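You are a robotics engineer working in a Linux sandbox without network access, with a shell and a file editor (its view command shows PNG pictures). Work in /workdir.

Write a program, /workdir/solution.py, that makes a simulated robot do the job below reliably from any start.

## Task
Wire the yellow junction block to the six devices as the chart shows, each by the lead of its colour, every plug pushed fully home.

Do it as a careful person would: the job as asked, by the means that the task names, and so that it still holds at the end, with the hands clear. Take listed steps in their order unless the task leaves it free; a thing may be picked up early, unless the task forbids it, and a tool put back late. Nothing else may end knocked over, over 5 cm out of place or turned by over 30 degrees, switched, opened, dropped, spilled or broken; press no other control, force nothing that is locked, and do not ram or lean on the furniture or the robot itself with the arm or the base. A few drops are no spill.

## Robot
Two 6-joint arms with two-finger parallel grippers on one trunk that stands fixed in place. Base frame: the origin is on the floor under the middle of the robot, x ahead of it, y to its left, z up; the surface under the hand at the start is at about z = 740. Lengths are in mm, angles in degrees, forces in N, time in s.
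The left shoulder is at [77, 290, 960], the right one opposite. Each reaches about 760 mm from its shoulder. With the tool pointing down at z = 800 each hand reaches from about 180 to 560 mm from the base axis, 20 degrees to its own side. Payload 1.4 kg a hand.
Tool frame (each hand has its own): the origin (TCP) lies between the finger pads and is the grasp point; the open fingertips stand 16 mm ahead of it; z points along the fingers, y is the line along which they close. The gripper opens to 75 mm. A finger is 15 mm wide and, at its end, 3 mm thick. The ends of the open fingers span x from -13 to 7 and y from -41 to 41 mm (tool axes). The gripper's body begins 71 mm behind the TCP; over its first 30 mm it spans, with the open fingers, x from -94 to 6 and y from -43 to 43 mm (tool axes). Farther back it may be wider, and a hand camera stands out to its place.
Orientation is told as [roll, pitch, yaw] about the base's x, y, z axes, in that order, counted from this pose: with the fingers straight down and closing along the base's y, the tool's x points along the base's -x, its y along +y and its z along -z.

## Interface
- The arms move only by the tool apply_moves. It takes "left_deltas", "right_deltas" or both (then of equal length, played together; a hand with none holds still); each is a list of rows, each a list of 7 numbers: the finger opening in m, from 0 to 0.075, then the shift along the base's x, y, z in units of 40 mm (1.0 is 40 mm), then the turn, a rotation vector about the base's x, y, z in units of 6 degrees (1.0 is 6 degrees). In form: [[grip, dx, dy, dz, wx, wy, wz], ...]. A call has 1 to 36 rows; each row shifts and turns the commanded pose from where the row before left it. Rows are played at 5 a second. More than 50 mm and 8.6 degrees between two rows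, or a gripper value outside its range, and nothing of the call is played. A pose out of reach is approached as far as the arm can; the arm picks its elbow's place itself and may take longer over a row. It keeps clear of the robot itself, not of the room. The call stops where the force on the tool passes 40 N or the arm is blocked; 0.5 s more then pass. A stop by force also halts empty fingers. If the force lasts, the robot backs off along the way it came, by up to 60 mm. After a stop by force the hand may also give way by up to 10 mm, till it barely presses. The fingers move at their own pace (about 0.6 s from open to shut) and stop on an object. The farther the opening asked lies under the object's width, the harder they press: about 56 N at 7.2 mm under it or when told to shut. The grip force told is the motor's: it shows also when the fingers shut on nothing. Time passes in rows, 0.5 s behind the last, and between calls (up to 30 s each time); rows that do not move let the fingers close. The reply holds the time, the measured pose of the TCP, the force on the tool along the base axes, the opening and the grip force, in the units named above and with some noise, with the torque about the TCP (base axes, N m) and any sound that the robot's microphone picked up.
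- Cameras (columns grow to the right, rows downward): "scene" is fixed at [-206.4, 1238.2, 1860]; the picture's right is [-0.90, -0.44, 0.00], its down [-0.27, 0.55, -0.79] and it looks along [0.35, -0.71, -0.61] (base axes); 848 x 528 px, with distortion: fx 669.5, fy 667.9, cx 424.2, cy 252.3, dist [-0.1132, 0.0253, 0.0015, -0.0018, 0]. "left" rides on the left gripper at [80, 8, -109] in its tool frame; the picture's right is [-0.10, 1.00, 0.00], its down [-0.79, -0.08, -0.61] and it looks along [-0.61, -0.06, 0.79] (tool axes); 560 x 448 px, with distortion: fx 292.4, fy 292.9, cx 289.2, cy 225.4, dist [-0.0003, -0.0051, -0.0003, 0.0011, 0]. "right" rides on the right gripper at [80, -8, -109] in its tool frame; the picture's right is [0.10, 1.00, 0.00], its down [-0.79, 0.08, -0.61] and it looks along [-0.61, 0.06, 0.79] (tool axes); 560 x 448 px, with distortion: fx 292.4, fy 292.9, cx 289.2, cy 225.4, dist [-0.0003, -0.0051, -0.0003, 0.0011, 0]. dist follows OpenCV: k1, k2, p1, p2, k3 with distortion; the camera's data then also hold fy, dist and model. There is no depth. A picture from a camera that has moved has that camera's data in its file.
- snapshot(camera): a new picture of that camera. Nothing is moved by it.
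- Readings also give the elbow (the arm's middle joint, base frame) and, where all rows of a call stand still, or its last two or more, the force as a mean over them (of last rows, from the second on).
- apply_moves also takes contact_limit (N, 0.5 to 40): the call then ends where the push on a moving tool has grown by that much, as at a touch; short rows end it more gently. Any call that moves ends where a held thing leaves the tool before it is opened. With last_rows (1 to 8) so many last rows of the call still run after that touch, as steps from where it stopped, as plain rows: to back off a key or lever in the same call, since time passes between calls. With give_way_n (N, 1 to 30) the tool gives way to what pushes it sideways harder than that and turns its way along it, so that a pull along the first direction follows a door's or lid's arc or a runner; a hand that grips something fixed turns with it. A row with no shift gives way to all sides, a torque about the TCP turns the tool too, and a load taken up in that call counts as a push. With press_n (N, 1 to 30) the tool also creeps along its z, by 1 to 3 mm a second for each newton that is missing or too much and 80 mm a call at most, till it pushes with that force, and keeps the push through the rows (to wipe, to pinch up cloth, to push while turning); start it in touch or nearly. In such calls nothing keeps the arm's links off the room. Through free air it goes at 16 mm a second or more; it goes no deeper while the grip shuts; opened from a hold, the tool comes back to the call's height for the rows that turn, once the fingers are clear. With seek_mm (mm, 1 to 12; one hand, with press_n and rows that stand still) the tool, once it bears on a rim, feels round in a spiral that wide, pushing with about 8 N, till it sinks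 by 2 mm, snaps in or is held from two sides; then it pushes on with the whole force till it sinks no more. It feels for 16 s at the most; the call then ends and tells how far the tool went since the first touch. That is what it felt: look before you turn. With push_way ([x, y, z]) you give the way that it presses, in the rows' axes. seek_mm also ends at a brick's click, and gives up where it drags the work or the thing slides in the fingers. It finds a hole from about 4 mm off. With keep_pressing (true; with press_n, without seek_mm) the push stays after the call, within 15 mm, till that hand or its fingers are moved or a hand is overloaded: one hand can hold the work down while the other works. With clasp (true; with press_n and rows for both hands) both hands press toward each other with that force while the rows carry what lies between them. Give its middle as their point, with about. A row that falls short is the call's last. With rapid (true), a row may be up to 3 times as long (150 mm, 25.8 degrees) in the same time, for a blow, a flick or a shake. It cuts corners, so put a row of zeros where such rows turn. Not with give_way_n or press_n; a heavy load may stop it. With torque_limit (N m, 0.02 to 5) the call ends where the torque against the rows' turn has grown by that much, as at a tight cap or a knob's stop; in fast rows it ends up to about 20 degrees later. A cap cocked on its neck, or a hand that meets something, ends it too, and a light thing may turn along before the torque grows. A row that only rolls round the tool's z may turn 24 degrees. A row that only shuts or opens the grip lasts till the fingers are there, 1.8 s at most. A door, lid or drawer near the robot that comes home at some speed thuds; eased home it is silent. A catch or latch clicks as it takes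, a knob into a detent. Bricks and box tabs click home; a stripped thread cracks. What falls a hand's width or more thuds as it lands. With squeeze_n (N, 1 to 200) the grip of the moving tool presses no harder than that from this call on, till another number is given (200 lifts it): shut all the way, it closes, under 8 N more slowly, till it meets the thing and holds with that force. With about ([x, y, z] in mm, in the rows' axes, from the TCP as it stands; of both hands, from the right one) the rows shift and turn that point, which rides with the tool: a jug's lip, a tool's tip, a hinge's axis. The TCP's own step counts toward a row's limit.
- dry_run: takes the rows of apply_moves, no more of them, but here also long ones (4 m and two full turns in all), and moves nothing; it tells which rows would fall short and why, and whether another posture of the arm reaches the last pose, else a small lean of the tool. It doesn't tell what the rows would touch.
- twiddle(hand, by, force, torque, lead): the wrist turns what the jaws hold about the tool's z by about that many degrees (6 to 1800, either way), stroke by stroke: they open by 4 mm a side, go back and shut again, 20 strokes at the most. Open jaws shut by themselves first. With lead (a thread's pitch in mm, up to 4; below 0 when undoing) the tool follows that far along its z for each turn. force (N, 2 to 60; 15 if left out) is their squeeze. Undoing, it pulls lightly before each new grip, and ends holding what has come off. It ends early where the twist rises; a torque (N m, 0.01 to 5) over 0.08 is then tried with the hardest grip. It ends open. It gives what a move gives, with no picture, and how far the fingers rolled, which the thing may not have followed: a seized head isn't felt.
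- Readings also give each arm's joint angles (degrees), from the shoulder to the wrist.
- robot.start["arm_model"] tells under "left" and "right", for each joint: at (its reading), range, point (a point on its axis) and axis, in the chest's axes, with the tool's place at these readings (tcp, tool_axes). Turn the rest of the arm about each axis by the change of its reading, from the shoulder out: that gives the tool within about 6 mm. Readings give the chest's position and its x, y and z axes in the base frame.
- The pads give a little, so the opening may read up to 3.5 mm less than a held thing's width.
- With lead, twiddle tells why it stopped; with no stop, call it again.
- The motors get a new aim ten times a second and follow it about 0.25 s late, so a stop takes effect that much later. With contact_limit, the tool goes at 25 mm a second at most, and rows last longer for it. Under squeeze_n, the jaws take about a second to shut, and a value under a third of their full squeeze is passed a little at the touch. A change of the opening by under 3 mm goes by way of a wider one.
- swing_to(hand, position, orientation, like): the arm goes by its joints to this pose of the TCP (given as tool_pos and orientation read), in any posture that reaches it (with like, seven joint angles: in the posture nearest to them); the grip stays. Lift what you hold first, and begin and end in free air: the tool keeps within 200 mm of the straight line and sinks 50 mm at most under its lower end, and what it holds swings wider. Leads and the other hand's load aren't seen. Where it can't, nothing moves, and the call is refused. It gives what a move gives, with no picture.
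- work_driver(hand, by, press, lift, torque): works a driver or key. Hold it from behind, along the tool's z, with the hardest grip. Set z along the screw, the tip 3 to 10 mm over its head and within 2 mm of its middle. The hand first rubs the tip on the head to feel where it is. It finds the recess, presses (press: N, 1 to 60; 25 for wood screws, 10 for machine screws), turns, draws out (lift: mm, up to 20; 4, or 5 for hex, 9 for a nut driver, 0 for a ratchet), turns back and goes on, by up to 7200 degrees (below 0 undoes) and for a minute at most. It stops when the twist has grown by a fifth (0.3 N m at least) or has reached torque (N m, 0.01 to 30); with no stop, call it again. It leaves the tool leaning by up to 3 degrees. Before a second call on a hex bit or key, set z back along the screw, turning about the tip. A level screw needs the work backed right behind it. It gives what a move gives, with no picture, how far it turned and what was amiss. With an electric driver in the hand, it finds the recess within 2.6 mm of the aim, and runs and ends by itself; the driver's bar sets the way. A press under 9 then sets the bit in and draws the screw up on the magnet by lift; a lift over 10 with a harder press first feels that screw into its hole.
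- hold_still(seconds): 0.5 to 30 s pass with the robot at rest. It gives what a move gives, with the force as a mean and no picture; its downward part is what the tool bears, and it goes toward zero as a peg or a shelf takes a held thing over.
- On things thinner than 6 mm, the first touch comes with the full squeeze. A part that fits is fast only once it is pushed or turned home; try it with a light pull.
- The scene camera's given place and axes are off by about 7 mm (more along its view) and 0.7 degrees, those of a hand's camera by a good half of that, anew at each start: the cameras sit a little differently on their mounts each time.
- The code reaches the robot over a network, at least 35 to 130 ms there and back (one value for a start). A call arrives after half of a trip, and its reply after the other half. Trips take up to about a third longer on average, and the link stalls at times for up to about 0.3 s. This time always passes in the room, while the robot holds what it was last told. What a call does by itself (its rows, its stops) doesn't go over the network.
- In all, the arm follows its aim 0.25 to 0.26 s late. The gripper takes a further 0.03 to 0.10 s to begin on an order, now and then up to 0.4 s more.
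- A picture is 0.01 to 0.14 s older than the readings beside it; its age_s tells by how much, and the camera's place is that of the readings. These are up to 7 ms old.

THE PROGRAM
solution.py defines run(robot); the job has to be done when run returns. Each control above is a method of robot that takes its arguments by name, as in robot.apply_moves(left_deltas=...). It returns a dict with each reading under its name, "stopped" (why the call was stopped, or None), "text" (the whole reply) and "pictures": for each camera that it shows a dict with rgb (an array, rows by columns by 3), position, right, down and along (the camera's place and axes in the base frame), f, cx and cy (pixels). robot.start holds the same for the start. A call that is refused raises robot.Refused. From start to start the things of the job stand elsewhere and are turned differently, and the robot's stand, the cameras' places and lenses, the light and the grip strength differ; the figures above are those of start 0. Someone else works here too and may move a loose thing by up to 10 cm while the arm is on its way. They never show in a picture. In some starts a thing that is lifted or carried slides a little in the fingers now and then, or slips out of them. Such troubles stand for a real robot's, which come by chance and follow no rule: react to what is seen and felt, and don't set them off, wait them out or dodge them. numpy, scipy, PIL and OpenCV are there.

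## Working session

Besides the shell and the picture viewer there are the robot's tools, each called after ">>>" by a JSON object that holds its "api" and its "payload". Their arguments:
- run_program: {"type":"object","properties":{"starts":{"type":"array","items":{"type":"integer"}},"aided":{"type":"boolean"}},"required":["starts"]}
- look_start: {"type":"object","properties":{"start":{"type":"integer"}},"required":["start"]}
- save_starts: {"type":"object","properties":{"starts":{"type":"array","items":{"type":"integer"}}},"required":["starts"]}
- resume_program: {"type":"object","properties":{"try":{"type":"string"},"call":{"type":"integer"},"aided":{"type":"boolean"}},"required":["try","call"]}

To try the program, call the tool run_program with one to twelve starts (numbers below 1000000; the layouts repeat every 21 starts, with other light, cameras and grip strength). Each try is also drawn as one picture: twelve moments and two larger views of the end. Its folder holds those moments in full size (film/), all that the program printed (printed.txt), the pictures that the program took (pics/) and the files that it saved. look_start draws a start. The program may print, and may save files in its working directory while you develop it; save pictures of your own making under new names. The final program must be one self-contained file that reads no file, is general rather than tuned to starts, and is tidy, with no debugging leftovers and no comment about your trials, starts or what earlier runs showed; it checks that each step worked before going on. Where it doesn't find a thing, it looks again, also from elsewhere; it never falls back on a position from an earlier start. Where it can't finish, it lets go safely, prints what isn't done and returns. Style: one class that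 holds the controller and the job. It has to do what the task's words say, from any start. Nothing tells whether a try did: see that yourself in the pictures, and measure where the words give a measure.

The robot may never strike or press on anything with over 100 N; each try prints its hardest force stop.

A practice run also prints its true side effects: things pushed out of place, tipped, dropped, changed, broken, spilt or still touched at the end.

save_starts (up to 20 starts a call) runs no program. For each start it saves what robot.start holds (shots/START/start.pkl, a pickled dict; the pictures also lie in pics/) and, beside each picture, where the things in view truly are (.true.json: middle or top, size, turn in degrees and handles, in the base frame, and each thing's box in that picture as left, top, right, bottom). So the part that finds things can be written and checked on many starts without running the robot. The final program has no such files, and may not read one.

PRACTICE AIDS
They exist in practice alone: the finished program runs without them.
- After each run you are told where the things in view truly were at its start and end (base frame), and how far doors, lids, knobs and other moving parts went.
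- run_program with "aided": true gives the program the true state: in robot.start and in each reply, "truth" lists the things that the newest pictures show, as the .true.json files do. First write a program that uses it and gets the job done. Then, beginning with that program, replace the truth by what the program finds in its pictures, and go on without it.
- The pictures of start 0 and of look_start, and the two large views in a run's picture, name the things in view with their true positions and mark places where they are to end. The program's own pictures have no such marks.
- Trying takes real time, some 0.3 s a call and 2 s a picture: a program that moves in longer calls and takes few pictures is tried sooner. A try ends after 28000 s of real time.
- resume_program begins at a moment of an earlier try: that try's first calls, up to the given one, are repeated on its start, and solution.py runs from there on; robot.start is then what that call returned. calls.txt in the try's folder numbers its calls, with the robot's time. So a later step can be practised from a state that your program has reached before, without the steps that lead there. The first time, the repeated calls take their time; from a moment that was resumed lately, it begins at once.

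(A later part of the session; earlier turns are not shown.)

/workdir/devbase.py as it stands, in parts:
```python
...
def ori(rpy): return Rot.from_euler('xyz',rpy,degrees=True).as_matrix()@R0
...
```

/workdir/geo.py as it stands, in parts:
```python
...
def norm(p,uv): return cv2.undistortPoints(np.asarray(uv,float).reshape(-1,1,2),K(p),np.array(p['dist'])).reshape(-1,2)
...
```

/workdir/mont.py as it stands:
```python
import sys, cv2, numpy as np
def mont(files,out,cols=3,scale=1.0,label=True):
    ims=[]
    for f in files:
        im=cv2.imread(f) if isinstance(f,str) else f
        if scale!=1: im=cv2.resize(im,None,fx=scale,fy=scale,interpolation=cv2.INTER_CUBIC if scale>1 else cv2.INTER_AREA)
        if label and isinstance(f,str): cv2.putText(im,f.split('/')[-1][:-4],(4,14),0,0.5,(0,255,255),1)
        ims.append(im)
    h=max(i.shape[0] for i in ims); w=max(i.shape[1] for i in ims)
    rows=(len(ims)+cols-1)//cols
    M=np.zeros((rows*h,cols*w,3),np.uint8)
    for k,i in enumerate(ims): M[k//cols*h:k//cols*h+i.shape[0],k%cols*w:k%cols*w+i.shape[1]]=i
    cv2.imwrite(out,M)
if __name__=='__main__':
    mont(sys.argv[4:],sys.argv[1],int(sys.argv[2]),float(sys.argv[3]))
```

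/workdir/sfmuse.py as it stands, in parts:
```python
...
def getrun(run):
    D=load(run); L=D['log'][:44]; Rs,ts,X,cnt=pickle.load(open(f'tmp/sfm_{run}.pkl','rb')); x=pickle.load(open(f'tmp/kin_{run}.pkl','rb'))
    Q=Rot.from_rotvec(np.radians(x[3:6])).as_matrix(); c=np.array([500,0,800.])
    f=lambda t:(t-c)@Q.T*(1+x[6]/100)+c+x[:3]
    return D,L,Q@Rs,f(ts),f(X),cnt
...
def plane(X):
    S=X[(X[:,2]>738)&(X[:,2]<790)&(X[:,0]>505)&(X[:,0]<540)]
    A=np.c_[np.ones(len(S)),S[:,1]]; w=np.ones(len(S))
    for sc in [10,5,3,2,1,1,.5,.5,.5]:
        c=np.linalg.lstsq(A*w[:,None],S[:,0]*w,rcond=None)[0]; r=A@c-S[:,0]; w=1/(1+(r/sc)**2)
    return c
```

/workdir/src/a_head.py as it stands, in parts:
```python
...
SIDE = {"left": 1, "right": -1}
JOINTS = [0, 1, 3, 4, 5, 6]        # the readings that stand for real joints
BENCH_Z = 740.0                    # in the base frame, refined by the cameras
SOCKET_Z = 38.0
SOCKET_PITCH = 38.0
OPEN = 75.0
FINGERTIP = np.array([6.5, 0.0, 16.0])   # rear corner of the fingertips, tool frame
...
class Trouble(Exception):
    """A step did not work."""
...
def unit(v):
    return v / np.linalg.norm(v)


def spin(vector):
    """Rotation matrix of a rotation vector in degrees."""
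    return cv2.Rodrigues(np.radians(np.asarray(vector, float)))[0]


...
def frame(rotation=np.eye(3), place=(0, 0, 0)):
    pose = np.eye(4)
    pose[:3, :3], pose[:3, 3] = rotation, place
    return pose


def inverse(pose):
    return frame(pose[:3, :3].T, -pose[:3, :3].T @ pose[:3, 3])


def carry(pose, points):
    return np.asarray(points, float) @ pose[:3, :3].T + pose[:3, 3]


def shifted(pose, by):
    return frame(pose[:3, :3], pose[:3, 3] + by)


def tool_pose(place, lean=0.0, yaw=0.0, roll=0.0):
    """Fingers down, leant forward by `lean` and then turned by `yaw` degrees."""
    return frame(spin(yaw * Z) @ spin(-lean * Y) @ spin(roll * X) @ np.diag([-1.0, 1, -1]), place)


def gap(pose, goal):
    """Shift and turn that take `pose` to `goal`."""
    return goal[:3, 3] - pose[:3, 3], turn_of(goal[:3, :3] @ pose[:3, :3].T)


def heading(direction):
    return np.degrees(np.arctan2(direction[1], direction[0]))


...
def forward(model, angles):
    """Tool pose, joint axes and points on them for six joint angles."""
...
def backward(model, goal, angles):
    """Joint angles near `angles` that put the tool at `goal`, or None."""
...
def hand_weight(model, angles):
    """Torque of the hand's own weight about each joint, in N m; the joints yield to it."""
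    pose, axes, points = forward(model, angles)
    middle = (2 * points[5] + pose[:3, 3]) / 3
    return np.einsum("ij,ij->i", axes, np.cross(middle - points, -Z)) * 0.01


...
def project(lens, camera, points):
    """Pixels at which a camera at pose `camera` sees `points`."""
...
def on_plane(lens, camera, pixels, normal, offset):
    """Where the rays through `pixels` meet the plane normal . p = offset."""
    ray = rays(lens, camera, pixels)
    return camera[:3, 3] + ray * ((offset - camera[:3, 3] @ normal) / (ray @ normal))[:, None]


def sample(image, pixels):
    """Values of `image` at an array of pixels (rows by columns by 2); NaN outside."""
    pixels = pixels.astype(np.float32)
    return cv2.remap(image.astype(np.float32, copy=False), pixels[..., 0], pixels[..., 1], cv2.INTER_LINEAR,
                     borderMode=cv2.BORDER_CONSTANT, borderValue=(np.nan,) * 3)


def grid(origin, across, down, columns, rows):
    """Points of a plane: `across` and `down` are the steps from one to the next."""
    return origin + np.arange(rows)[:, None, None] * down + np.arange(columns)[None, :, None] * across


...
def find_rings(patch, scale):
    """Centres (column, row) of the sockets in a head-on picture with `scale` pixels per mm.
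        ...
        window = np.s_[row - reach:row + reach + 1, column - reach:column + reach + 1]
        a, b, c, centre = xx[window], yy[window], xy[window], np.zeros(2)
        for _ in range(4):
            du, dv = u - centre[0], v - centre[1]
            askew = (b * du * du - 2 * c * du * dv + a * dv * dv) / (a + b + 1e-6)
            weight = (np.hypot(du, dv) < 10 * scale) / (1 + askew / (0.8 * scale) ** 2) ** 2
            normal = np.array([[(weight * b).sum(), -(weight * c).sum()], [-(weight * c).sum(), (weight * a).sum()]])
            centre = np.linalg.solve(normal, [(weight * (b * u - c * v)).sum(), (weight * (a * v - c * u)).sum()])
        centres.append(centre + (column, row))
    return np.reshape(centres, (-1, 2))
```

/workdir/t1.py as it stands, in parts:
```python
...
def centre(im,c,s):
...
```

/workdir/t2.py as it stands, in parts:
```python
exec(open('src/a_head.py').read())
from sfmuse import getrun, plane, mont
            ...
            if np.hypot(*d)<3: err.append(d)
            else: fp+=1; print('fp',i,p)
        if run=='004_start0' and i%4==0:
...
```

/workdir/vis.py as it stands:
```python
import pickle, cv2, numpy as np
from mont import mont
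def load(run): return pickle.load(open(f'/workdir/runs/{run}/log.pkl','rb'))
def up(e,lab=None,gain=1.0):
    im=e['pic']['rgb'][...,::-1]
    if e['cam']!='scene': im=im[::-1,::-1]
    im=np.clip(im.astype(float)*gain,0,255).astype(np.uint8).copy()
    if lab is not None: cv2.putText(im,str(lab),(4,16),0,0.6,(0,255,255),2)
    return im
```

View /workdir/tmp/a.png

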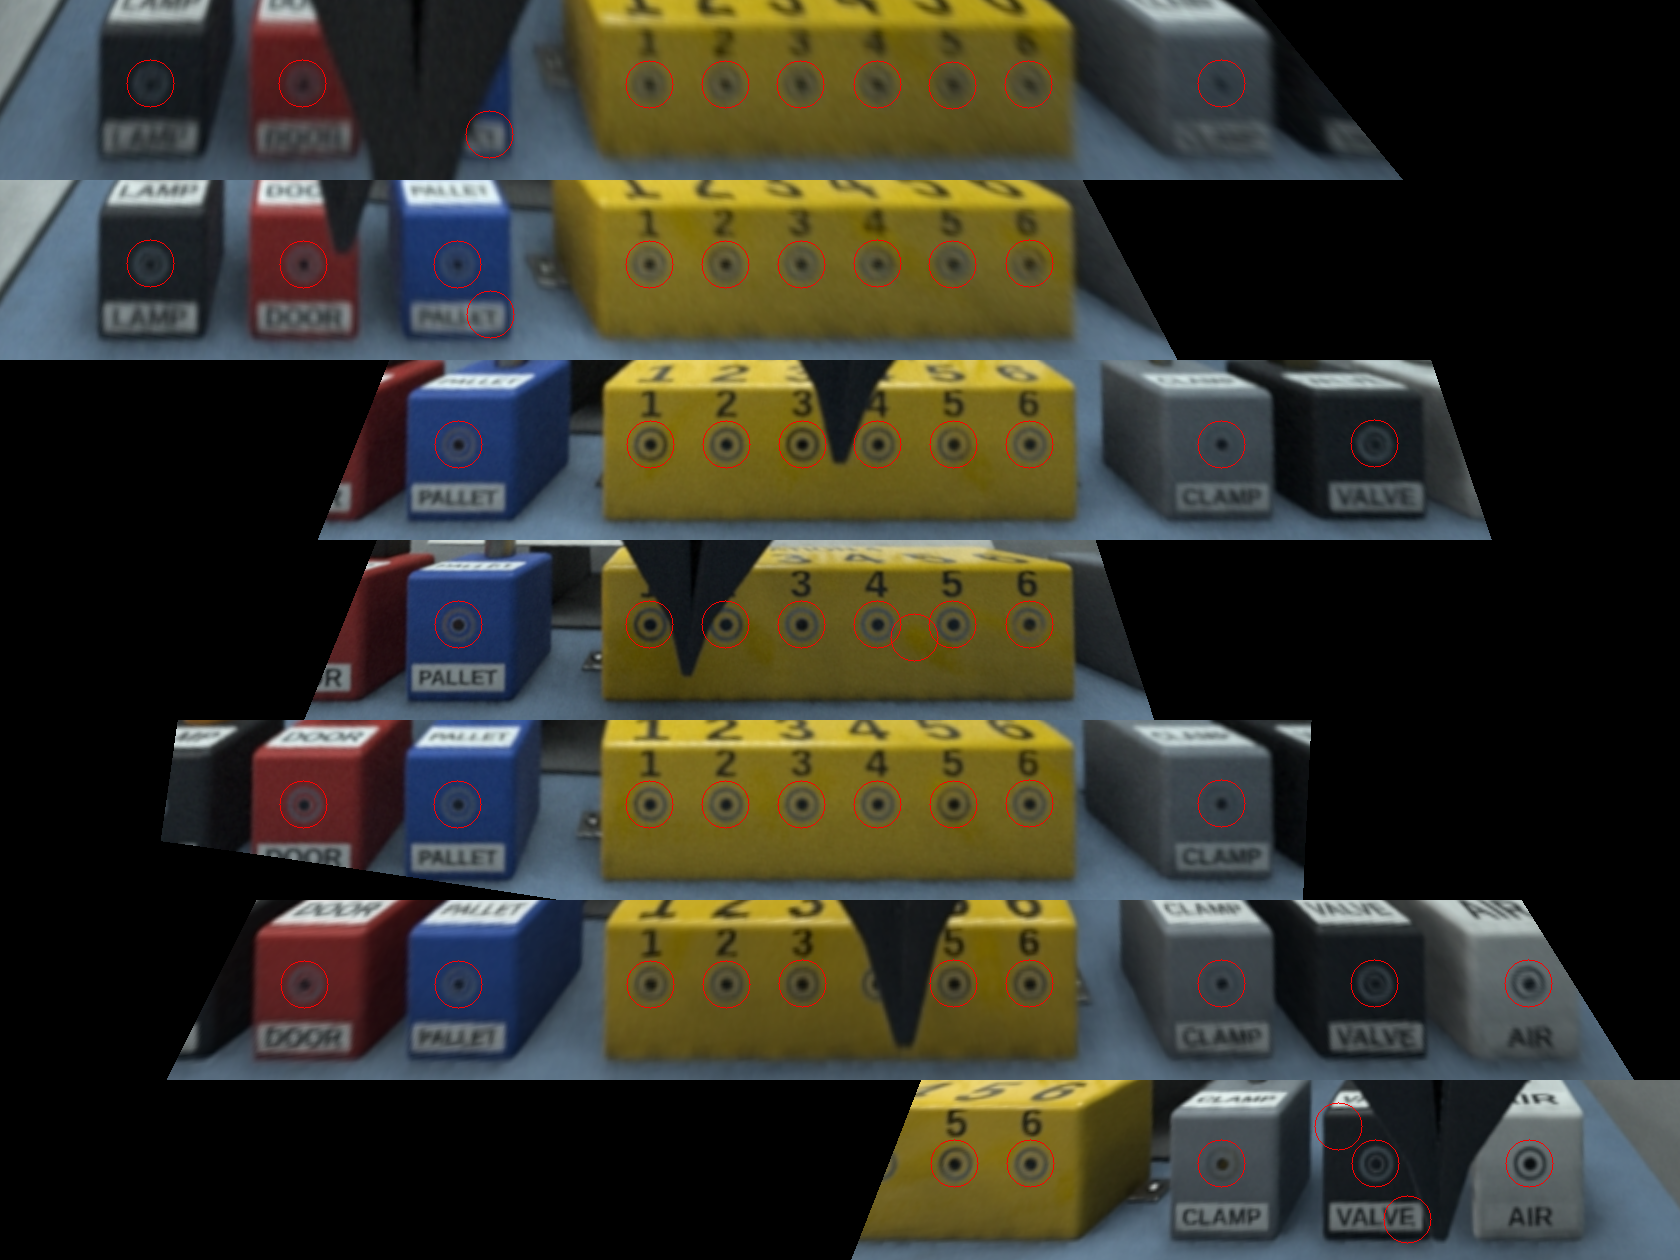

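```bash
cd /workdir; python3 - <<'E'
s=open('src/a_head.py').read()
s=s.replace('''        centres.append(centre + (column, row))
''','''        shell = (np.hypot(u - centre[0], v - centre[1]) / scale / 0.75).astype(int)
        inside = shell < 12
        values, shell = np.nan_to_num(smooth[window])[inside], shell[inside]
        means = np.stack([np.bincount(shell, channel) for channel in values.T], 1) / np.bincount(shell).clip(1)[:, None]
        if (values - means[shell]).var(0).sum() < min(0.55 * values.var(0).sum(), values.var(0).sum() - 0.15):
            centres.append(centre + (column, row))
''')
open('src/a_head.py','w').write(s)
E
sed -i "s/print('fp',i,p)/abs(p[1]-38)<15 and print('fp',i,p)/" t2.py; echo "    pass" >/dev/null; python3 t2.py
cat > t3.py <<'E'
exec(open('src/a_head.py').read())
from sfmuse import getrun, plane, pose as campose, ori
import pickle
out={}
for run in ['004_start5','004_start0','004_start9']:
    D,L,Rs,ts,Xp,cnt=getrun(run); c=plane(Xp); y0={'004_start5':7.64,'004_start0':15.5,'004_start9':26.95}[run]; z0={'004_start5':777.45,'004_start0':770.5,'004_start9':773.05}[run]-38
    S=frame(spin(-np.degrees(c[1])*Z),(c[0]+c[1]*y0,y0,z0))
    ys=np.array([345,268,191,95,57,19,-19,-57,-95,-191,-268,-345.]); V=[]
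    mod={h:SimpleNamespace(axes=np.array([unit(np.array(m['axis'][j])) for j in JOINTS]),points=np.array(m['point'])[JOINTS]+[0,0,960],angles=np.array(m['at'])[JOINTS],tool=frame(Rotation.from_matrix(np.array(m['tool_axes']).T).as_matrix(),np.array(m['tcp'])+[0,0,960])) for h,m in D['model'].items()}
    T=lambda e:frame(ori(e['read'][e['cam']+'_orientation']),e['read'][e['cam']+'_tool_pos'])
    Ms={h:np.mean([inverse(T(e))@frame(*campose(e['pic'])) for e in L if e['cam']==h],0) for h in SIDE}
    Ms={h:frame(Rotation.from_matrix(m[:3,:3]).as_matrix(),m[:3,3]) for h,m in Ms.items()}
    for i,e in enumerate(L):
        if cnt[i]<55: continue
        h=e['cam']; cam=inverse(S)@frame(Rs[i],ts[i]); s=2
        G=grid(np.array([0,420,60.]),-Y/s,-Z/s,840*s,45*s)
        C=find_rings(sample(e['pic']['rgb'],project(e['pic'],cam,G)),s); P=np.c_[0*C[:,0],420-C[:,0]/s,60-C[:,1]/s]
        k=np.argmin(abs(ys-P[:,1:2]),1); ok=np.hypot(P[:,1]-ys[k],P[:,2]-38)<3
        q=backward(mod[h],frame(*campose(e['pic']))@inverse(Ms[h]),np.array(e['read'][h+'_joint angles'])[JOINTS])
        V.append(dict(i=i,h=h,q=q,ys=ys[k[ok]],uv=project(e['pic'],cam,P[ok]),lens={k:v for k,v in e['pic'].items() if k!='rgb'}))
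    out[run]=(mod,Ms,V)
pickle.dump(out,open('tmp/obs.pkl','wb'))
E
python3 t3.py
cat > t4.py <<'E'
exec(open('src/a_head.py').read())
import pickle
np.set_printoptions(precision=2,suppress=True,linewidth=200)
for run,(mod,Ms,V) in pickle.load(open('tmp/obs.pkl','rb')).items():
  for v in V: v['w']=hand_weight(mod[v['h']],v['q'])
  for mode in ('none','lin','lin+tanh'):
    def cam(x,v):
        k=4+12*(v['h']=='right'); e=x[k:k+12]
        sag=(mode!='none')*x[28:34]*v['w']+(mode=='lin+tanh')*x[34:40]*np.tanh(v['w']/0.05)
        return inverse(frame(spin(x[3]*Z),x[:3]+[525,0,740]))@forward(mod[v['h']],v['q']+e[:6]+sag)[0]@Ms[v['h']]@frame(spin(e[9:]),e[6:9])
    def res(x): return np.concatenate([(project(v['lens'],cam(x,v),np.c_[0*v['ys'],v['ys'],0*v['ys']+38])-v['uv']).ravel() for v in V])
    sd=np.r_[50,50,2,5,np.tile([2]*6+[4]*3+[.4]*3,2),[.5]*6,[.2]*6]
    s=least_squares(lambda x:np.r_[res(x)/0.4,x/sd],np.zeros(40),method='lm'); x=s.x
    print(run,mode,'rms px',res(x).reshape(-1,2).std(0),'st',x[:4],'sag',x[28:34],x[34:])
  print(x[4:16],'\n',x[16:28])
print(np.array([v['w'] for v in V]).min(0),np.array([v['w'] for v in V]).max(0))
E
python3 t4.py
```

```text
fp 42 [-111.15337656   26.39414397]
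004_start5 273 11 [ 0.08523882 -0.11156861] [0.37781228 0.23138041] 0.16178605556488038
fp 5 [111.72091238  41.65028389]
fp 5 [ 3.7257914  34.36606708]
fp 12 [-37.05258679  31.26543998]
fp 18 [-105.51355004   24.18043007]
004_start0 281 18 [ 0.09523691 -0.06713312] [0.33865965 0.23266802] 0.1685417890548706
fp 18 [-108.50969505   41.71493381]
004_start9 282 3 [-0.10343674 -0.10456524] [0.4627396  0.22856142] 0.1685663104057312
004_start5 none rms px [0.78 0.45] st [-3.7   6.51 -4.12 -2.28] sag [0. 0. 0. 0. 0. 0.] [0. 0. 0. 0. 0. 0.]
004_start5 lin rms px [0.7  0.36] st [-2.63  7.53 -4.18 -2.25] sag [0.   0.13 0.02 0.42 0.34 0.09] [0. 0. 0. 0. 0. 0.]
004_start5 lin+tanh rms px [0.7  0.34] st [-2.73  7.47 -3.73 -2.26] sag [0.   0.12 0.03 0.31 0.07 0.1 ] [ 0.   -0.    0.01  0.05  0.05  0.31]
[ 2.15 -0.27  0.15 -1.41 -0.05 -0.27  1.93  0.35  0.15 -0.29  0.13  0.06] 
 [-2.65 -0.15  0.72  3.68 -1.16 -2.03  0.14 -5.34  2.56 -0.53 -0.19 -0.25]
004_start0 none rms px [0.79 0.43] st [-1.06 18.26 -7.96 -1.1 ] sag [0. 0. 0. 0. 0. 0.] [0. 0. 0. 0. 0. 0.]
004_start0 lin rms px [0.74 0.38] st [-0.47 18.95 -5.53 -1.08] sag [ 0.    0.11  0.05  0.12 -0.06  0.11] [0. 0. 0. 0. 0. 0.]
004_start0 lin+tanh rms px [0.72 0.36] st [-0.54 18.82 -4.6  -1.08] sag [ 0.    0.09  0.05 -0.07 -0.64  0.12] [ 0.    0.02 -0.    0.06  0.08  0.38]
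[ 1.19  0.84 -0.17 -0.55  1.1  -0.78 -1.27 -1.   -3.04 -0.26 -0.39 -0.23] 
 [-1.35  0.7  -0.01  1.6  -0.5   1.27  6.48  5.75  4.    0.29 -0.24 -0.31]
004_start9 none rms px [0.8  0.38] st [ 7.54 30.51 -6.69  0.53] sag [0. 0. 0. 0. 0. 0.] [0. 0. 0. 0. 0. 0.]
004_start9 lin rms px [0.77 0.3 ] st [ 8.33 31.41 -6.81  0.56] sag [0.   0.08 0.04 0.26 0.23 0.12] [0. 0. 0. 0. 0. 0.]
004_start9 lin+tanh rms px [0.76 0.29] st [ 8.24 31.2  -6.46  0.54] sag [ 0.    0.08  0.05  0.18 -0.01  0.12] [ 0.    0.02 -0.    0.03  0.04  0.38]
[-0.72  0.73 -0.15 -1.21 -0.73  0.31  4.38  0.01 -0.11 -0.26 -0.46 -0.49] 
 [ 0.11  0.82 -0.28 -1.9  -1.42  1.46 -2.09  0.04  7.91  0.12 -0.18 -0.01]
[ 0.    2.74  2.36 -0.14 -0.25 -0.  ] [0.   5.11 3.5  0.98 0.13 0.  ]
```

```bash
cd /workdir; cat > t4.py <<'E'
exec(open('src/a_head.py').read())
import pickle
from vis import load
np.set_printoptions(precision=2,suppress=True,linewidth=200)
for run,(mod,Ms,V) in pickle.load(open('tmp/obs.pkl','rb')).items():
  L=load(run)['log']
  for v in V:
      v['w']=hand_weight(mod[v['h']],v['q']); h=v['h']; i=v['i']
      prev=np.array(L[i-1]['read'][h+'_joint angles'])[JOINTS] if i not in (0,22) else v['q']
      v['d']=np.tanh((v['q']-prev)/1.0)
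  for mode in ('lin','lin+dir','lin+dir+len','lin+dir+len+sin'):
    def cam(x,v):
        k=4+12*(v['h']=='right'); e=x[k:k+12]; r=v['h']=='right'
        sag=x[28:34]*v['w']+('dir' in mode)*x[34:40]*v['d']+('sin' in mode)*x[52+6*r:58+6*r]*(v['q']-[20,20,100,30,100,20])/50
        m=mod[v['h']]
        if 'len' in mode:
            p=m.points.copy(); d=x[40+6*r:46+6*r]; p[2:]+=d[0]*unit(p[2]-p[1]); p[3:]+=d[1]*unit(p[3]-p[2]); t=p[5]-m.points[5]; p+=d[2:5]
            m=SimpleNamespace(axes=m.axes,points=p,angles=m.angles,tool=shifted(m.tool,t+d[2:5]))
        return inverse(frame(spin(x[3]*Z),x[:3]+[525,0,740]))@forward(m,v['q']+e[:6]+sag)[0]@Ms[v['h']]@frame(spin(e[9:]),e[6:9])
    def rv(x,v): return project(v['lens'],cam(x,v),np.c_[0*v['ys'],v['ys'],0*v['ys']+38])-v['uv']
    def res(x): return np.concatenate([rv(x,v).ravel() for v in V])
    sd=np.r_[50,50,2,5,np.tile([2]*6+[4]*3+[.4]*3,2),[.5]*6,[.2]*6,[2]*12,[.5]*12]
    s=least_squares(lambda x:np.r_[res(x)/0.4,x/sd],np.zeros(64),method='lm'); x=s.x
    print(run,mode,'rms px',res(x).reshape(-1,2).std(0),'st',x[:4],'sag',x[28:34],'dir',x[34:40])
  print(x[40:52],x[52:])
  print('within view',np.concatenate([rv(x,v)-rv(x,v).mean(0) for v in V]).std(0))
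E
python3 t4.py
```

```text
004_start5 lin rms px [0.7  0.36] st [-2.63  7.53 -4.18 -2.25] sag [0.   0.13 0.02 0.42 0.34 0.08] dir [0. 0. 0. 0. 0. 0.]
004_start5 lin+dir rms px [0.52 0.33] st [-2.53  7.61 -3.41 -2.27] sag [ 0.    0.19 -0.02  0.57 -0.03 -0.01] dir [ 0.01 -0.03 -0.04 -0.07 -0.06 -0.08]
004_start5 lin+dir+len rms px [0.53 0.29] st [-2.11  8.81 -2.66 -2.13] sag [ 0.    0.23  0.1   0.38 -0.33 -0.01] dir [ 0.01 -0.03 -0.04 -0.07 -0.07 -0.08]
004_start5 lin+dir+len+sin rms px [0.48 0.26] st [-2.93  6.37 -2.06 -2.3 ] sag [ 0.    0.34 -0.02  0.75  0.18 -0.  ] dir [ 0.   -0.03 -0.07 -0.12 -0.08 -0.05]
[-2.08  0.98 -0.49 -0.24  2.97  0.   -2.82  0.51  0.49  0.23 -0.91  0.  ] [-0.03  0.05  0.45  0.69  0.27 -0.22  0.23  0.24  0.29  0.41  0.64 -0.13]
within view [0.25 0.17]
004_start0 lin rms px [0.74 0.38] st [-0.47 18.95 -5.53 -1.08] sag [ 0.    0.11  0.05  0.12 -0.06  0.11] dir [0. 0. 0. 0. 0. 0.]
004_start0 lin+dir rms px [0.57 0.33] st [-1.33 18.71 -4.56 -1.12] sag [ 0.    0.18  0.    0.21 -0.41  0.02] dir [ 0.04 -0.03 -0.03 -0.06 -0.03 -0.04]
004_start0 lin+dir+len rms px [0.5  0.26] st [-0.47 21.88 -2.84 -0.77] sag [ 0.    0.19  0.02  0.25 -0.29  0.02] dir [ 0.03 -0.03 -0.03 -0.05 -0.04 -0.04]
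004_start0 lin+dir+len+sin rms px [0.45 0.23] st [ 1.05 21.03 -3.2  -0.82] sag [0.   0.12 0.11 0.23 1.2  0.02] dir [ 0.03 -0.02 -0.03 -0.06 -0.05 -0.03]
[-0.75  0.76 -0.2   0.45  6.82  0.    1.5   1.77  0.2  -0.48 -3.62  0.  ] [-0.16  0.13  0.13  0.16  0.85 -0.26  0.    0.09 -0.32 -0.24  0.46 -0.07]
within view [0.16 0.13]
004_start9 lin rms px [0.77 0.3 ] st [ 8.33 31.41 -6.81  0.56] sag [0.   0.08 0.04 0.26 0.23 0.12] dir [0. 0. 0. 0. 0. 0.]
004_start9 lin+dir rms px [0.5  0.26] st [ 6.58 30.92 -4.99  0.49] sag [ 0.    0.14  0.02  0.29 -0.42  0.05] dir [ 0.07 -0.01 -0.   -0.03 -0.01 -0.01]
004_start9 lin+dir+len rms px [0.43 0.25] st [ 6.09 31.31 -3.3   0.46] sag [ 0.    0.13 -0.03  0.3  -0.29  0.05] dir [ 0.07 -0.01  0.02 -0.   -0.    0.  ]
004_start9 lin+dir+len+sin rms px [0.4  0.25] st [ 6.32 28.51 -3.25  0.22] sag [ 0.    0.17 -0.06  0.4   0.83  0.04] dir [ 0.07 -0.01  0.01 -0.01 -0.01  0.01]
[ 0.9   0.65  0.04  2.45  2.33  0.   -0.98 -1.14 -0.05 -2.49  0.93  0.  ] [-0.12 -0.09  0.1   0.22  0.64 -0.16  0.18  0.15  0.12  0.12  0.58  0.05]
within view [0.19 0.14]
```

```bash
cd /workdir; cat >> src/a_head.py <<'E'


def find_block_row(points):
    """Indices of the six evenly spaced points (y, z) that are the block's sockets, left to right."""
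    best, least = None, 4.0
    for first, last in permutations(range(len(points)), 2):
        span = points[first] - points[last]
        if not (3.5 * SOCKET_PITCH < span[0] < 7 * SOCKET_PITCH and abs(span[1]) < 0.25 * span[0]):
            continue
        distance = np.linalg.norm(points - (points[first] - np.linspace(0, 1, 6)[:, None] * span)[:, None], axis=2)
        if distance.min(1).max() < least:
            best, least = distance.argmin(1), distance.min(1).max()
    return best


def find_fingertip(grey, near):
    """Pixel of the dark fingertip that points up the picture within 25 pixels of `near`."""
    zoom, half = 4, 30
    corner = np.round(near) - half
    patch = sample(grey, grid(corner, np.array([1, 0]) / zoom, np.array([0, 1]) / zoom, 2 * half * zoom, 80 * zoom))
    edge = (np.percentile(patch[-20 * zoom:], 20) + np.median(patch[:10 * zoom])) / 2
    dark = cv2.morphologyEx((patch < edge).astype(np.uint8), cv2.MORPH_OPEN, np.ones((5, 5), np.uint8))
    labels = cv2.connectedComponents(dark)[1]
    if not labels[-1].any():
        return None
    finger = labels == np.bincount(labels[-1][labels[-1] > 0]).argmax()
    top = finger.any(1).argmax()
    span = np.flatnonzero(finger[min(top + 2 * zoom, len(finger) - 1)])
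    if top == 0 or len(span) > 12 * zoom:
        return None
    return corner + np.array([span.mean(), top]) / zoom
E
cat > src/c_ctrl.py <<'E'


class Wiring:
    """The controller of the two arms, and the job."""

    def __init__(self, robot):
        self.robot = robot
        self.reply = robot.start
        chest = frame(Rotation.from_matrix(np.transpose(self.reply["chest axes"])).as_matrix(),
                      self.reply["chest position"])
        self.arms = {}
        for hand, told in self.reply["arm_model"].items():
            axes = np.array([unit(np.array(told["axis"][j])) for j in JOINTS]) @ chest[:3, :3].T
            tool = frame(Rotation.from_matrix(np.transpose(told["tool_axes"])).as_matrix(), told["tcp"])
            model = SimpleNamespace(axes=axes, points=carry(chest, told["point"])[JOINTS], tool=chest @ tool,
                                    angles=np.array(told["at"])[JOINTS], limits=np.array(told["range"])[JOINTS])
            self.arms[hand] = SimpleNamespace(model=model, aim=self.reading(hand), grip=OPEN, mount=None,
                                              offsets=np.zeros(6), mount_error=np.zeros(6), fingertips=None)
        self.sag = np.array([0, 0.15, 0, 0.4, 0, 0])     # degrees per N m
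        self.station = frame(place=(0, 0, BENCH_Z))      # in the base frame
        self.sockets = []                                # y of each; the first six are the block's
        self.views = []                                  # pictures that the calibration rests on

    # ------------------------------------------------------------ where the hands are

    def reading(self, hand):
        """The tool's pose in the base frame, as the motors tell it."""
        turn = Rotation.from_euler("xyz", self.reply[hand + "_orientation"], degrees=True).as_matrix()
        return frame(turn @ np.diag([-1.0, 1, -1]), self.reply[hand + "_tool_pos"])

    def joints(self, hand, pose):
        """Joint readings, finer than told, for a pose that was just read."""
        told = np.array(self.reply[hand + "_joint angles"])[JOINTS]
        angles = backward(self.arms[hand].model, pose, told)
        return told if angles is None else angles

    def true_pose(self, hand, angles, weight=None):
        arm = self.arms[hand]
        weight = hand_weight(arm.model, angles) if weight is None else weight
        return inverse(self.station) @ forward(arm.model, angles + arm.offsets + self.sag * weight)[0]

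    def tool(self, hand):
        return self.true_pose(hand, self.joints(hand, self.reading(hand)))

    def mount(self, hand):
        """The camera's pose in the tool frame."""
        arm = self.arms[hand]
        return arm.mount @ frame(spin(arm.mount_error[3:]), arm.mount_error[:3])

    def camera(self, view):
        return self.true_pose(view.hand, view.angles, view.weight) @ self.mount(view.hand)

    def posture(self, hand, pose, margin=1.0):
        """Joint readings at which the tool truly is at `pose`, or None if the arm can't get there."""
        arm = self.arms[hand]
        goal = self.station @ pose
        bearing = -SIDE[hand] * heading(goal[:3, 3] - arm.model.points[0])
        twist = bearing + SIDE[hand] * heading(np.cross(goal[:3, 1], Z))
        angles = backward(arm.model, goal, np.array([bearing, 25, 105, 30, 90, twist]))
        if angles is None:
            return None
        angles = angles - arm.offsets - self.sag * hand_weight(arm.model, angles)
        inside = (angles > arm.model.limits[:, 0] + margin) & (angles < arm.model.limits[:, 1] - margin)
        return angles if inside.all() else None

    # ------------------------------------------------------------ moving

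    def play(self, rows, **options):
        """Plays rows of (opening in mm, shift in mm, turn in degrees) for one hand or both."""
        length = max(map(len, rows.values()))
        deltas = {}
        for hand, own in rows.items():
            own = own + [(own[-1][0], np.zeros(3), np.zeros(3))] * (length - len(own))
            deltas[hand] = [[grip / 1000, *map(float, shift / 40), *map(float, turn / 6)] for grip, shift, turn in own]
        for first in range(0, length, 36):
            self.reply = self.robot.apply_moves(
                **{hand + "_deltas": own[first:first + 36] for hand, own in deltas.items()}, **options)
            if self.reply["stopped"]:
                break
        for hand, own in rows.items():
            arm = self.arms[hand]
            arm.grip = own[-1][0]
            for _, shift, turn in own:
                arm.aim = frame(spin(turn) @ arm.aim[:3, :3], arm.aim[:3, 3] + shift)
            if self.reply["stopped"] or "press_n" in options:
                arm.aim = self.reading(hand)
        return self.reply["stopped"]

    def rows_to(self, hand, poses, step, grip=None):
        arm = self.arms[hand]
        rows, last, grip = [], arm.aim, arm.grip if grip is None else grip
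        for pose in poses:
            angles = self.posture(hand, pose)
            if angles is None:
                raise Trouble(f"the {hand} hand cannot reach {pose[:3, 3].round()}")
            goal = forward(arm.model, angles)[0]
            shift, turn = gap(last, goal)
            count = int(max(np.linalg.norm(shift) / step, np.linalg.norm(turn) / 6)) + 1
            rows += [(grip, shift / count, turn / count)] * count
            last = goal
        return rows

    def move(self, hand, *poses, step=30, grip=None, rest=0, **options):
        """Takes the tool through `poses`, `step` mm a row, and rests for `rest` rows."""
        rows = self.rows_to(hand, poses, step, grip)
        return self.play({hand: rows + [(rows[-1][0], np.zeros(3), np.zeros(3))] * rest}, **options)

    def set_grip(self, hand, grip, **options):
        return self.play({hand: [(grip, np.zeros(3), np.zeros(3))]}, **options)

    def look(self, hand):
        picture = self.robot.snapshot(camera=hand)["pictures"][hand]
        axes = np.stack([picture["right"], picture["down"], picture["along"]], 1)
        given = frame(Rotation.from_matrix(axes).as_matrix(), picture["position"])
        arm = self.arms[hand]
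        if arm.mount is None:
            arm.mount = inverse(self.reading(hand)) @ given
        angles = self.joints(hand, given @ inverse(arm.mount))
        return SimpleNamespace(hand=hand, lens=picture, rgb=picture["rgb"].astype(np.float32), angles=angles,
                               weight=hand_weight(arm.model, angles), opening=self.reply[hand + "_width"], sockets={})

    # ------------------------------------------------------------ calibration

    def rings_in(self, view, left=520, right=-520, margin=25):
        """Places (y, z) on the front plane at which a picture shows sockets, and their pixels."""
        camera, scale = self.camera(view), 2
        corner = np.array([0, left, SOCKET_Z + margin])
        points = grid(corner, -Y / scale, -Z / scale, int((left - right) * scale), 2 * margin * scale)
        found = corner - find_rings(sample(view.rgb, project(view.lens, camera, points)), scale) @ [Y, Z] / scale
        return found[:, 1:], project(view.lens, camera, found)

    def socket(self, index):
        return np.array([0, self.sockets[index], SOCKET_Z])

    def fit(self):
        """Fits the station's place, the arms' joint offsets and the cameras' mounts to the views."""
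        def pack():
            return np.concatenate([self.station[:3, 3], [heading(self.station[:3, 0])], self.sag]
                                  + [np.r_[arm.offsets, arm.mount_error] for arm in self.arms.values()]
                                  + [self.sockets[6:]])

        def unpack(values):
            self.station, self.sag = frame(spin(values[3] * Z), values[:3]), values[4:10]
            for arm, own in zip(self.arms.values(), values[10:34].reshape(2, 12)):
                arm.offsets, arm.mount_error = own[:6], own[6:]
            self.sockets[6:] = values[34:]

        def misfit(values):
            unpack(values)
            off = [project(view.lens, self.camera(view), [self.socket(k) for k in view.sockets])
                   - list(view.sockets.values()) for view in self.views]
            for hand, arm in self.arms.items():
                if arm.fingertips is not None:
                    lens, points, pixels = arm.fingertips
                    off.append(3 * (project(lens, self.mount(hand), points) - pixels))
            off = np.concatenate(off).ravel() / 0.6
            return np.r_[off / (1 + (off / 4) ** 2) ** 0.25, (values - usual) / spread]

        start = pack()
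        usual = np.r_[start[:2], BENCH_Z, 0, 0, 0.15, 0, 0.4, 0, 0, np.zeros(24), start[34:]]
        spread = np.r_[200, 200, 4, 10, 0.01, 0.05, 0.05, 0.15, 0.2, 0.01,
                       np.tile([2] * 6 + [4] * 3 + [0.4] * 3, 2), np.full(len(start) - 34, 50)]
        unpack(least_squares(misfit, start, method="lm", x_scale=np.minimum(spread, 2), ftol=1e-4).x)

    def find_block(self, view):
        """Finds the block's six sockets in a picture, however far off the arm's readings are."""
        hsv = cv2.cvtColor(view.rgb / 255, cv2.COLOR_RGB2HSV)
        yellow = (np.abs(hsv[..., 0] - 50) < 14) & (hsv[..., 1] > 0.5)
        yellow = cv2.morphologyEx(yellow.astype(np.uint8), cv2.MORPH_OPEN, np.ones((7, 7), np.uint8))
        count, _, stats, centres = cv2.connectedComponentsWithStats(yellow)
        if count < 2:
            return False
        if not self.views:
            middle = on_plane(view.lens, self.camera(view), centres[1 + stats[1:, 4].argmax()], Z, 45)[0]
            self.station = shifted(self.station, (middle - 15 * X) * (1, 1, 0))
            self.sockets = list(SOCKET_PITCH * (2.5 - np.arange(6)))
        places, pixels = self.rings_in(view, 200, -200, 80)
        row = find_block_row(places)
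        if row is None:
            return False
        view.sockets = dict(enumerate(pixels[row]))
        self.views.append(view)
        self.fit()
        return True

    def add_view(self, view, discover):
        """Adds the sockets that a picture shows to the calibration; unknown ones are devices'."""
        for reach in (12, 4):
            places, pixels = self.rings_in(view)
            view.sockets = {}
            for (y, z), pixel in zip(places, pixels):
                off = np.hypot(np.array(self.sockets) - y, z - SOCKET_Z)
                if off.min() < reach:
                    view.sockets[int(off.argmin())] = pixel
                elif discover and reach == 4 and abs(z - SOCKET_Z) < 3 and off.min() > 45:
                    view.sockets[len(self.sockets)] = pixel
                    self.sockets.append(y)
            self.views = [other for other in self.views if other is not view]
            if len(view.sockets) < 2:
                return
            self.views.append(view)
            self.fit()

    def find_fingertips(self, hand):
        """The open fingertips in the hand's own pictures tell where its camera sits."""
        views = [view for view in self.views if view.hand == hand and view.opening > OPEN - 1]
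        grey = np.percentile([view.rgb.mean(2) for view in views], 60, axis=0)
        points = FINGERTIP + np.outer([-1, 1], (OPEN / 2 + 1.5) * Y)
        pixels = [find_fingertip(grey, near) for near in project(views[0].lens, self.arms[hand].mount, points)]
        if any(pixel is None for pixel in pixels):
            raise Trouble(f"the {hand} fingertips were not found")
        self.arms[hand].fingertips = views[0].lens, points, np.array(pixels)
        self.fit()

    def park(self, hand):
        self.move(hand, inverse(self.station) @ tool_pose((290, SIDE[hand] * 370, 985)), grip=OPEN)

    def calibrate(self):
        for hand in SIDE:
            self.park(hand)
        for hand, side in SIDE.items():
            for x, y, z, lean, yaw in ((360, 60, 960, 45, 0), (330, 0, 1000, 35, 0), (350, 150, 1000, 35, 0)):
                self.move(hand, inverse(self.station) @ tool_pose((x, side * y, z), lean, side * yaw), rest=2)
                view = self.look(hand)
                if self.find_block(view):
                    break
            else:
                raise Trouble("the junction block was not found")
            self.add_view(view, True)
            for x, y, z, lean, yaw in ((-130, -30, 130, 45, -15), (-170, 30, 85, 30, 25), (-80, 130, 85, 42, 0),
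                                       (-200, 170, 85, 30, -25), (-90, 290, 90, 42, 0), (-190, 340, 110, 32, -10),
                                       (-170, 220, 200, 30, 0)):
                self.move(hand, tool_pose((x, side * y, z), lean, side * yaw), rest=2)
                self.add_view(self.look(hand), True)
            self.find_fingertips(hand)
            self.park(hand)
E
cat > src/dev.py <<'E'


import pickle, time
class Dev(Wiring):
    def __init__(s, robot):
        s.log=[]; s.out=open('dev.txt','w')
        super().__init__(robot)
    def say(s,*a):
        print(*a,file=s.out,flush=True)
    def play(s, rows, **o):
        r=super().play(rows,**o); R=s.reply
        for h in rows:
            T=s.tool(h); e=gap(s.reading(h),s.arms[h].aim)
            s.say('  t',R['time'],h[0],'n',len(rows[h]),o,'tcp',T[:3,3].round(1),'lag',e[0].round(1),'F',R[h+'_contact_force'],R.get(h+'_mean force',''),'w',R[h+'_width'],R[h+'_grip_force'],R['stopped'] or '', *[l for l in R['text'].split('\n') if not l.startswith(('left_','right_','chest','time','left joints','right joints'))])
        return r
    def look(s,h,tag=''):
        v=super().look(h); v.tag=tag; v.time=s.reply['time']
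        v.truth=None
        s.log.append(v); s.say('LOOK',len(s.log)-1,h,tag)
        return v
    def dump(s,name='log.pkl'):
        st={k:v for k,v in s.__dict__.items() if k not in('robot','out','reply','log','views')}
        def slim(v):
            d=dict(v.__dict__); d['rgb']=None; return SimpleNamespace(**d)
        st['views']=[slim(v) for v in s.views]; st['log']=[slim(v) for v in s.log]
        st['reply']={k:v for k,v in s.reply.items() if k!='pictures'}
        pickle.dump(st,open(name,'wb'))
    def restore(s,name):
        st=pickle.load(open(name,'rb')); st.pop('reply'); st.pop('log'); s.__dict__.update(st)
        for v in s.views: v.rgb=v.lens['rgb'].astype(np.float32)
    def report(s):
        s.say('station',s.station[:3,3].round(1),round(heading(s.station[:3,0]),2),'sag',s.sag.round(2),'sockets',np.round(s.sockets,1))
        for h,a in s.arms.items(): s.say(h,a.offsets.round(2),a.mount_error.round(2),None if a.fingertips is None else a.fingertips[2].round(1).tolist())
        s.say('views',[(len(v.sockets),round(float(np.abs(project(v.lens,s.camera(v),[s.socket(k) for k in v.sockets])-list(v.sockets.values())).max()),1)) for v in s.views])
np.set_printoptions(suppress=True,linewidth=200)
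E
cat > exp.py <<'E'
def run(robot):
    d=Dev(robot)
    try:
        t=time.process_time(); d.calibrate(); d.report(); d.say('cpu',time.process_time()-t)
        d.dump('cal.pkl')
        for h,sd in SIDE.items():
            for p in [(-100,sd*330),(-200,sd*330),(-230,sd*60)]:
                d.move(h,tool_pose((*p,60),30),tool_pose((*p,27),30),grip=24,rest=2)
                d.move(h,tool_pose((*p,8),30),step=1.0,contact_limit=4)
                T=d.tool(h); d.say('TOUCH',p,carry(T,FINGERTIP).round(1))
                d.move(h,tool_pose((*p,60),30))
            d.park(h)
    finally:
        d.dump()
E
cat > build.sh <<'E'
cd /workdir; cat src/a_*.py $(ls src/b_*.py 2>/dev/null) src/c_*.py $(ls src/d_*.py 2>/dev/null) src/dev.py > lib.py; cat lib.py exp.py > solution.py; python3 -m py_compile solution.py
E
sh build.sh
```

```text
(no output)
```

>>> {"api": "run_program", "payload": {"starts": [0,9]}}

```text
start 0: the program ran to its end; ended at 101 s after 56 calls; force stops 0; side effects: none; picture: runs/005_start0/film.png
truly, at the start (base frame, mm): grey lead middle [290.0, -1.0, 744.0]; grey plug middle [370.0, 116.0, 747.0], turned -56.0 degrees; grey plug middle [440.0, 10.0, 747.0], turned -68.0 degrees; orange lead middle [320.0, 250.0, 743.0]; orange plug middle [457.0, 271.0, 747.0], turned -99.0 degrees; orange plug middle [444.0, 188.0, 747.0], turned -99.0 degrees; green lead middle [322.0, -350.0, 743.0]; green plug middle [429.0, -262.0, 747.0], turned -68.0 degrees; green plug middle [460.0, -340.0, 747.0], turned -68.0 degrees; purple lead middle [297.0, 360.0, 743.0]; purple plug middle [430.0, 399.0, 747.0], turned -91.0 degrees; purple plug middle [428.0, 315.0, 747.0], turned -91.0 degrees; black lead middle [331.0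, 99.0, 743.0]; black plug middle [464.0, 136.0, 747.0], turned -90.0 degrees; black plug middle [463.0, 52.0, 747.0], turned -93.0 degrees; yellow lead middle [343.0, -107.0, 743.0]
truly, at the end (base frame, mm): grey lead middle [290.0, -1.0, 744.0]; grey plug middle [370.0, 116.0, 747.0], turned -56.0 degrees; grey plug middle [440.0, 10.0, 747.0], turned -68.0 degrees; orange lead middle [320.0, 250.0, 743.0]; orange plug middle [457.0, 271.0, 747.0], turned -99.0 degrees; orange plug middle [444.0, 188.0, 747.0], turned -99.0 degrees; green lead middle [322.0, -350.0, 743.0]; green plug middle [429.0, -262.0, 747.0], turned -68.0 degrees; green plug middle [460.0, -340.0, 747.0], turned -68.0 degrees; purple lead middle [297.0, 360.0, 743.0]; purple plug middle [430.0, 399.0, 747.0], turned -91.0 degrees; purple plug middle [428.0, 315.0, 747.0], turned -91.0 degrees; black lead middle [331.0, 99.0, 743.0]; black plug middle [464.0, 136.0, 747.0], turned -90.0 degrees; black plug middle [463.0, 52.0, 747.0], turned -93.0 degrees; yellow lead middle [343.0, -107.0, 743.0]

start 9: the program ran to its end; ended at 102 s after 56 calls; force stops 0; side effects: none; picture: runs/005_start9/film.png
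truly, at the start (base frame, mm): grey lead middle [282.0, -62.0, 744.0]; grey plug middle [406.0, -1.0, 747.0], turned -82.0 degrees; grey plug middle [419.0, -84.0, 747.0], turned -82.0 degrees; orange lead middle [262.0, 207.0, 744.0]; orange plug middle [376.0, 284.0, 747.0], turned -74.0 degrees; orange plug middle [401.0, 203.0, 747.0], turned -74.0 degrees; green lead middle [329.0, -267.0, 744.0]; green plug middle [460.0, -284.0, 747.0], turned -118.0 degrees; green plug middle [438.0, -363.0, 747.0], turned -114.0 degrees; purple lead middle [338.0, 283.0, 743.0]; purple plug middle [452.0, 362.0, 747.0], turned -73.0 degrees; purple plug middle [477.0, 282.0, 747.0], turned -73.0 degrees; black lead middle [263.0, 8.0, 743.0]; black plug middle [400.0, 39.0, 747.0], turned -96.0 degrees; black plug middle [389.0, -47.0, 747.0], turned -90.0 degrees; yellow lead middle [294.0, -164.0, 745.0]
truly, at the end (base frame, mm): grey lead middle [282.0, -62.0, 744.0]; grey plug middle [406.0, -1.0, 747.0], turned -82.0 degrees; grey plug middle [419.0, -84.0, 747.0], turned -82.0 degrees; orange lead middle [262.0, 207.0, 744.0]; orange plug middle [376.0, 284.0, 747.0], turned -74.0 degrees; orange plug middle [401.0, 203.0, 747.0], turned -74.0 degrees; green lead middle [330.0, -267.0, 744.0]; green plug middle [460.0, -284.0, 747.0], turned -118.0 degrees; green plug middle [438.0, -363.0, 747.0], turned -114.0 degrees; purple lead middle [338.0, 283.0, 743.0]; purple plug middle [452.0, 361.0, 747.0], turned -73.0 degrees; purple plug middle [477.0, 282.0, 747.0], turned -73.0 degrees; black lead middle [263.0, 8.0, 743.0]; black plug middle [400.0, 39.0, 747.0], turned -96.0 degrees; black plug middle [389.0, -47.0, 747.0], turned -90.0 degrees; yellow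 lead middle [294.0, -164.0, 745.0]
```

```bash
cd /workdir; for s in 0 9; do grep -E "^(station|left|right|views|cpu|TOUCH)|contact_limit" runs/005_start$s/dev.txt | cut -c1-260; done
```

```text
station [526.9  17.6 731.7] -0.89 sag [ 0.    0.11 -0.06  0.51  0.34  0.  ] sockets [  95.    57.    19.   -19.   -57.   -95.   268.4  191.3 -268.7 -191.4 -345.9  345.8]
left [ 1.16  0.72 -0.42 -0.22  0.98 -0.51] [-1.74 -4.65 -0.05 -0.04 -0.52 -0.07] [[216.2, 203.2], [374.2, 190.0]]
right [-1.24  0.82  0.19  1.41 -0.39  1.66] [ 3.32  5.68  7.67  0.55  0.08 -0.48] [[199.1, 170.8], [365.0, 186.8]]
views [(10, 0.6), (9, 1.0), (7, 1.2), (8, 2.8), (6, 0.7), (5, 1.4), (8, 1.0), (9, 0.8), (10, 0.6), (9, 1.1), (5, 1.4), (6, 1.1), (5, 0.8), (3, 0.6), (8, 0.6), (9, 0.9)]
cpu 11.348965669
  t 61.9 l n 19 {'contact_limit': 4} tcp [-100.1  331.5   18.3] lag [0. 0. 0.] F [-0.7, 0.1, 1.8]  w 24.2 0.1 stopped in row 13 (left hand): the force on the tool changed by as much as was asked; the commanded pose now lies on the row's line, as far along as t
TOUCH (-100, 330) [-97.8 331.4   1.2]
  t 67.3 l n 19 {'contact_limit': 4} tcp [-200.2  330.6   20.2] lag [0. 0. 0.] F [-1.1, -0.5, 3.7]  w 24.2 0.1 stopped in row 9 (left hand): the force on the tool changed by as much as was asked; the commanded pose now lies on the row's line, as far along as t
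TOUCH (-200, 330) [-197.7  330.7    3.1]
  t 74.5 l n 19 {'contact_limit': 4} tcp [-215.9  179.4   46.5] lag [ -13.8 -119.1  -37.3] F [-0.7, 0.2, 1.6]  w 24.2 0.0 
TOUCH (-230, 60) [-213.6  179.4   29.4]
  t 84.3 r n 19 {'contact_limit': 4} tcp [ -97.9 -328.6   18.9] lag [0. 0. 0.] F [-0.8, 0.1, 1.5]  w 23.9 0.1 stopped in row 12 (right hand): the force on the tool changed by as much as was asked; the commanded pose now lies on the row's line, as far along as 
TOUCH (-100, -330) [ -95.5 -328.6    1.8]
  t 89.7 r n 20 {'contact_limit': 4} tcp [-201.2 -330.1   21.7] lag [0. 0. 0.] F [-0.4, 0.3, 3.3]  w 23.9 0.1 stopped in row 9 (right hand): the force on the tool changed by as much as was asked; the commanded pose now lies on the row's line, as far along as t
TOUCH (-200, -330) [-198.9 -330.     4.6]
  t 97.1 r n 19 {'contact_limit': 4} tcp [-214.6 -196.3   40.8] lag [-18.4 140.  -31.6] F [0.0, 0.3, 1.3]  w 23.9 0.0 
TOUCH (-230, -60) [-212.3 -196.4   23.7]
station [536.8  25.5 732.6] -0.11 sag [0.   0.2  0.   0.37 0.67 0.  ] sockets [  95.    57.    19.   -19.   -57.   -95.   268.3 -267.6  191.1 -190.8 -345.1  346.1]
left [-0.76  0.51 -0.9  -0.65 -0.86  0.14] [ 1.16  0.12  2.99  0.06 -0.75 -0.39] [[212.6, 193.5], [372.9, 180.5]]
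right [-0.71  0.07 -0.15 -1.62 -1.21  1.58] [-0.91 -0.63  9.19  0.43  0.12  0.05] [[205.2, 182.5], [373.6, 197.0]]
views [(10, 0.8), (9, 2.3), (5, 1.4), (7, 0.7), (6, 0.9), (5, 0.4), (8, 0.6), (9, 1.2), (10, 0.6), (9, 1.8), (5, 1.1), (7, 0.5), (6, 0.9), (4, 0.9), (7, 1.0), (9, 1.5)]
cpu 11.088529354
  t 62.4 l n 19 {'contact_limit': 4} tcp [-99.5 332.3  18.5] lag [0. 0. 0.] F [0.2, -0.1, 1.2]  w 24.2 0.1 stopped in row 11 (left hand): the force on the tool changed by as much as was asked; the commanded pose now lies on the row's line, as far along as the 
TOUCH (-100, 330) [-97.3 332.4   1.4]
  t 68.1 l n 19 {'contact_limit': 4} tcp [-199.7  329.3   20.9] lag [0. 0. 0.] F [-0.7, 0.1, 1.9]  w 24.2 0.2 stopped in row 8 (left hand): the force on the tool changed by as much as was asked; the commanded pose now lies on the row's line, as far along as th
TOUCH (-200, 330) [-197.1  329.3    3.8]
  t 75.8 l n 19 {'contact_limit': 4} tcp [-218.3  150.7   48.2] lag [-10.8 -90.1 -38.2] F [-0.9, -0.1, 1.8]  w 24.4 0.1 
TOUCH (-230, 60) [-216.   150.6   31.1]
  t 85.9 r n 19 {'contact_limit': 4} tcp [-100.1 -327.9   18.4] lag [0. 0. 0.] F [-1.0, -0.1, 0.8]  w 24.4 0.0 stopped in row 11 (right hand): the force on the tool changed by as much as was asked; the commanded pose now lies on the row's line, as far along as
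TOUCH (-100, -330) [ -97.8 -327.8    1.3]
  t 90.8 r n 19 {'contact_limit': 4} tcp [-200.3 -330.4   23.3] lag [0. 0. 0.] F [-1.4, 1.1, 3.1]  w 24.4 0.0 stopped in row 6 (right hand): the force on the tool changed by as much as was asked; the commanded pose now lies on the row's line, as far along as t
TOUCH (-200, -330) [-197.8 -330.5    6.2]
  t 98.0 r n 19 {'contact_limit': 4} tcp [-219.8 -157.5   42.4] lag [ -9.1  97.6 -32.5] F [-0.6, 0.1, 0.8]  w 24.4 0.0 
TOUCH (-230, -60) [-217.6 -157.4   25.3]
```

```bash
cd /workdir; grep -A1 -B3 "t 74.5" runs/005_start0/dev.txt | cut -c1-600; grep "t 61.9" runs/005_start0/dev.txt | cut -c100-700; ls runs/005_start0/film; python3 mont.py tmp/a.png 2 1 runs/005_start9/film/0[78]*.png
```

```text
TOUCH (-200, 330) [-197.7  330.7    3.1]
  t 68.3 l n 2 {} tcp [-200.3  328.2   59.9] lag [0.3 1.8 0.1] F [1.0, 0.7, -1.3]  w 24.2 0.1 
  t 70.1 l n 14 {} tcp [-216.2  180.    60.7] lag [ -13.5 -119.5  -32.5] F [-3.0, 0.5, 1.1]  w 24.2 0.1  left hand out of reach, approached as far as the arm can: row 6 (row 6: the arm would meet the robot's body; short by 13.0 mm and 0.0 degrees)
  t 74.5 l n 19 {'contact_limit': 4} tcp [-215.9  179.4   46.5] lag [ -13.8 -119.1  -37.3] F [-0.7, 0.2, 1.6]  w 24.2 0.0 
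TOUCH (-230, 60) [-213.6  179.4   29.4]
w 24.2 0.1 stopped in row 13 (left hand): the force on the tool changed by as much as was asked; the commanded pose now lies on the row's line, as far along as the tool got stopped in row 13 (left hand): the force on the tool changed by as much as was asked; the commanded pose now lies on the row's line, as far along as the tool got
00_0s.png
01_13s.png
02_21s.png
03_31s.png
04_38s.png
05_49s.png
06_56s.png
07_67s.png
08_74s.png
09_87s.png
10_93s.png
11_101s.png
```

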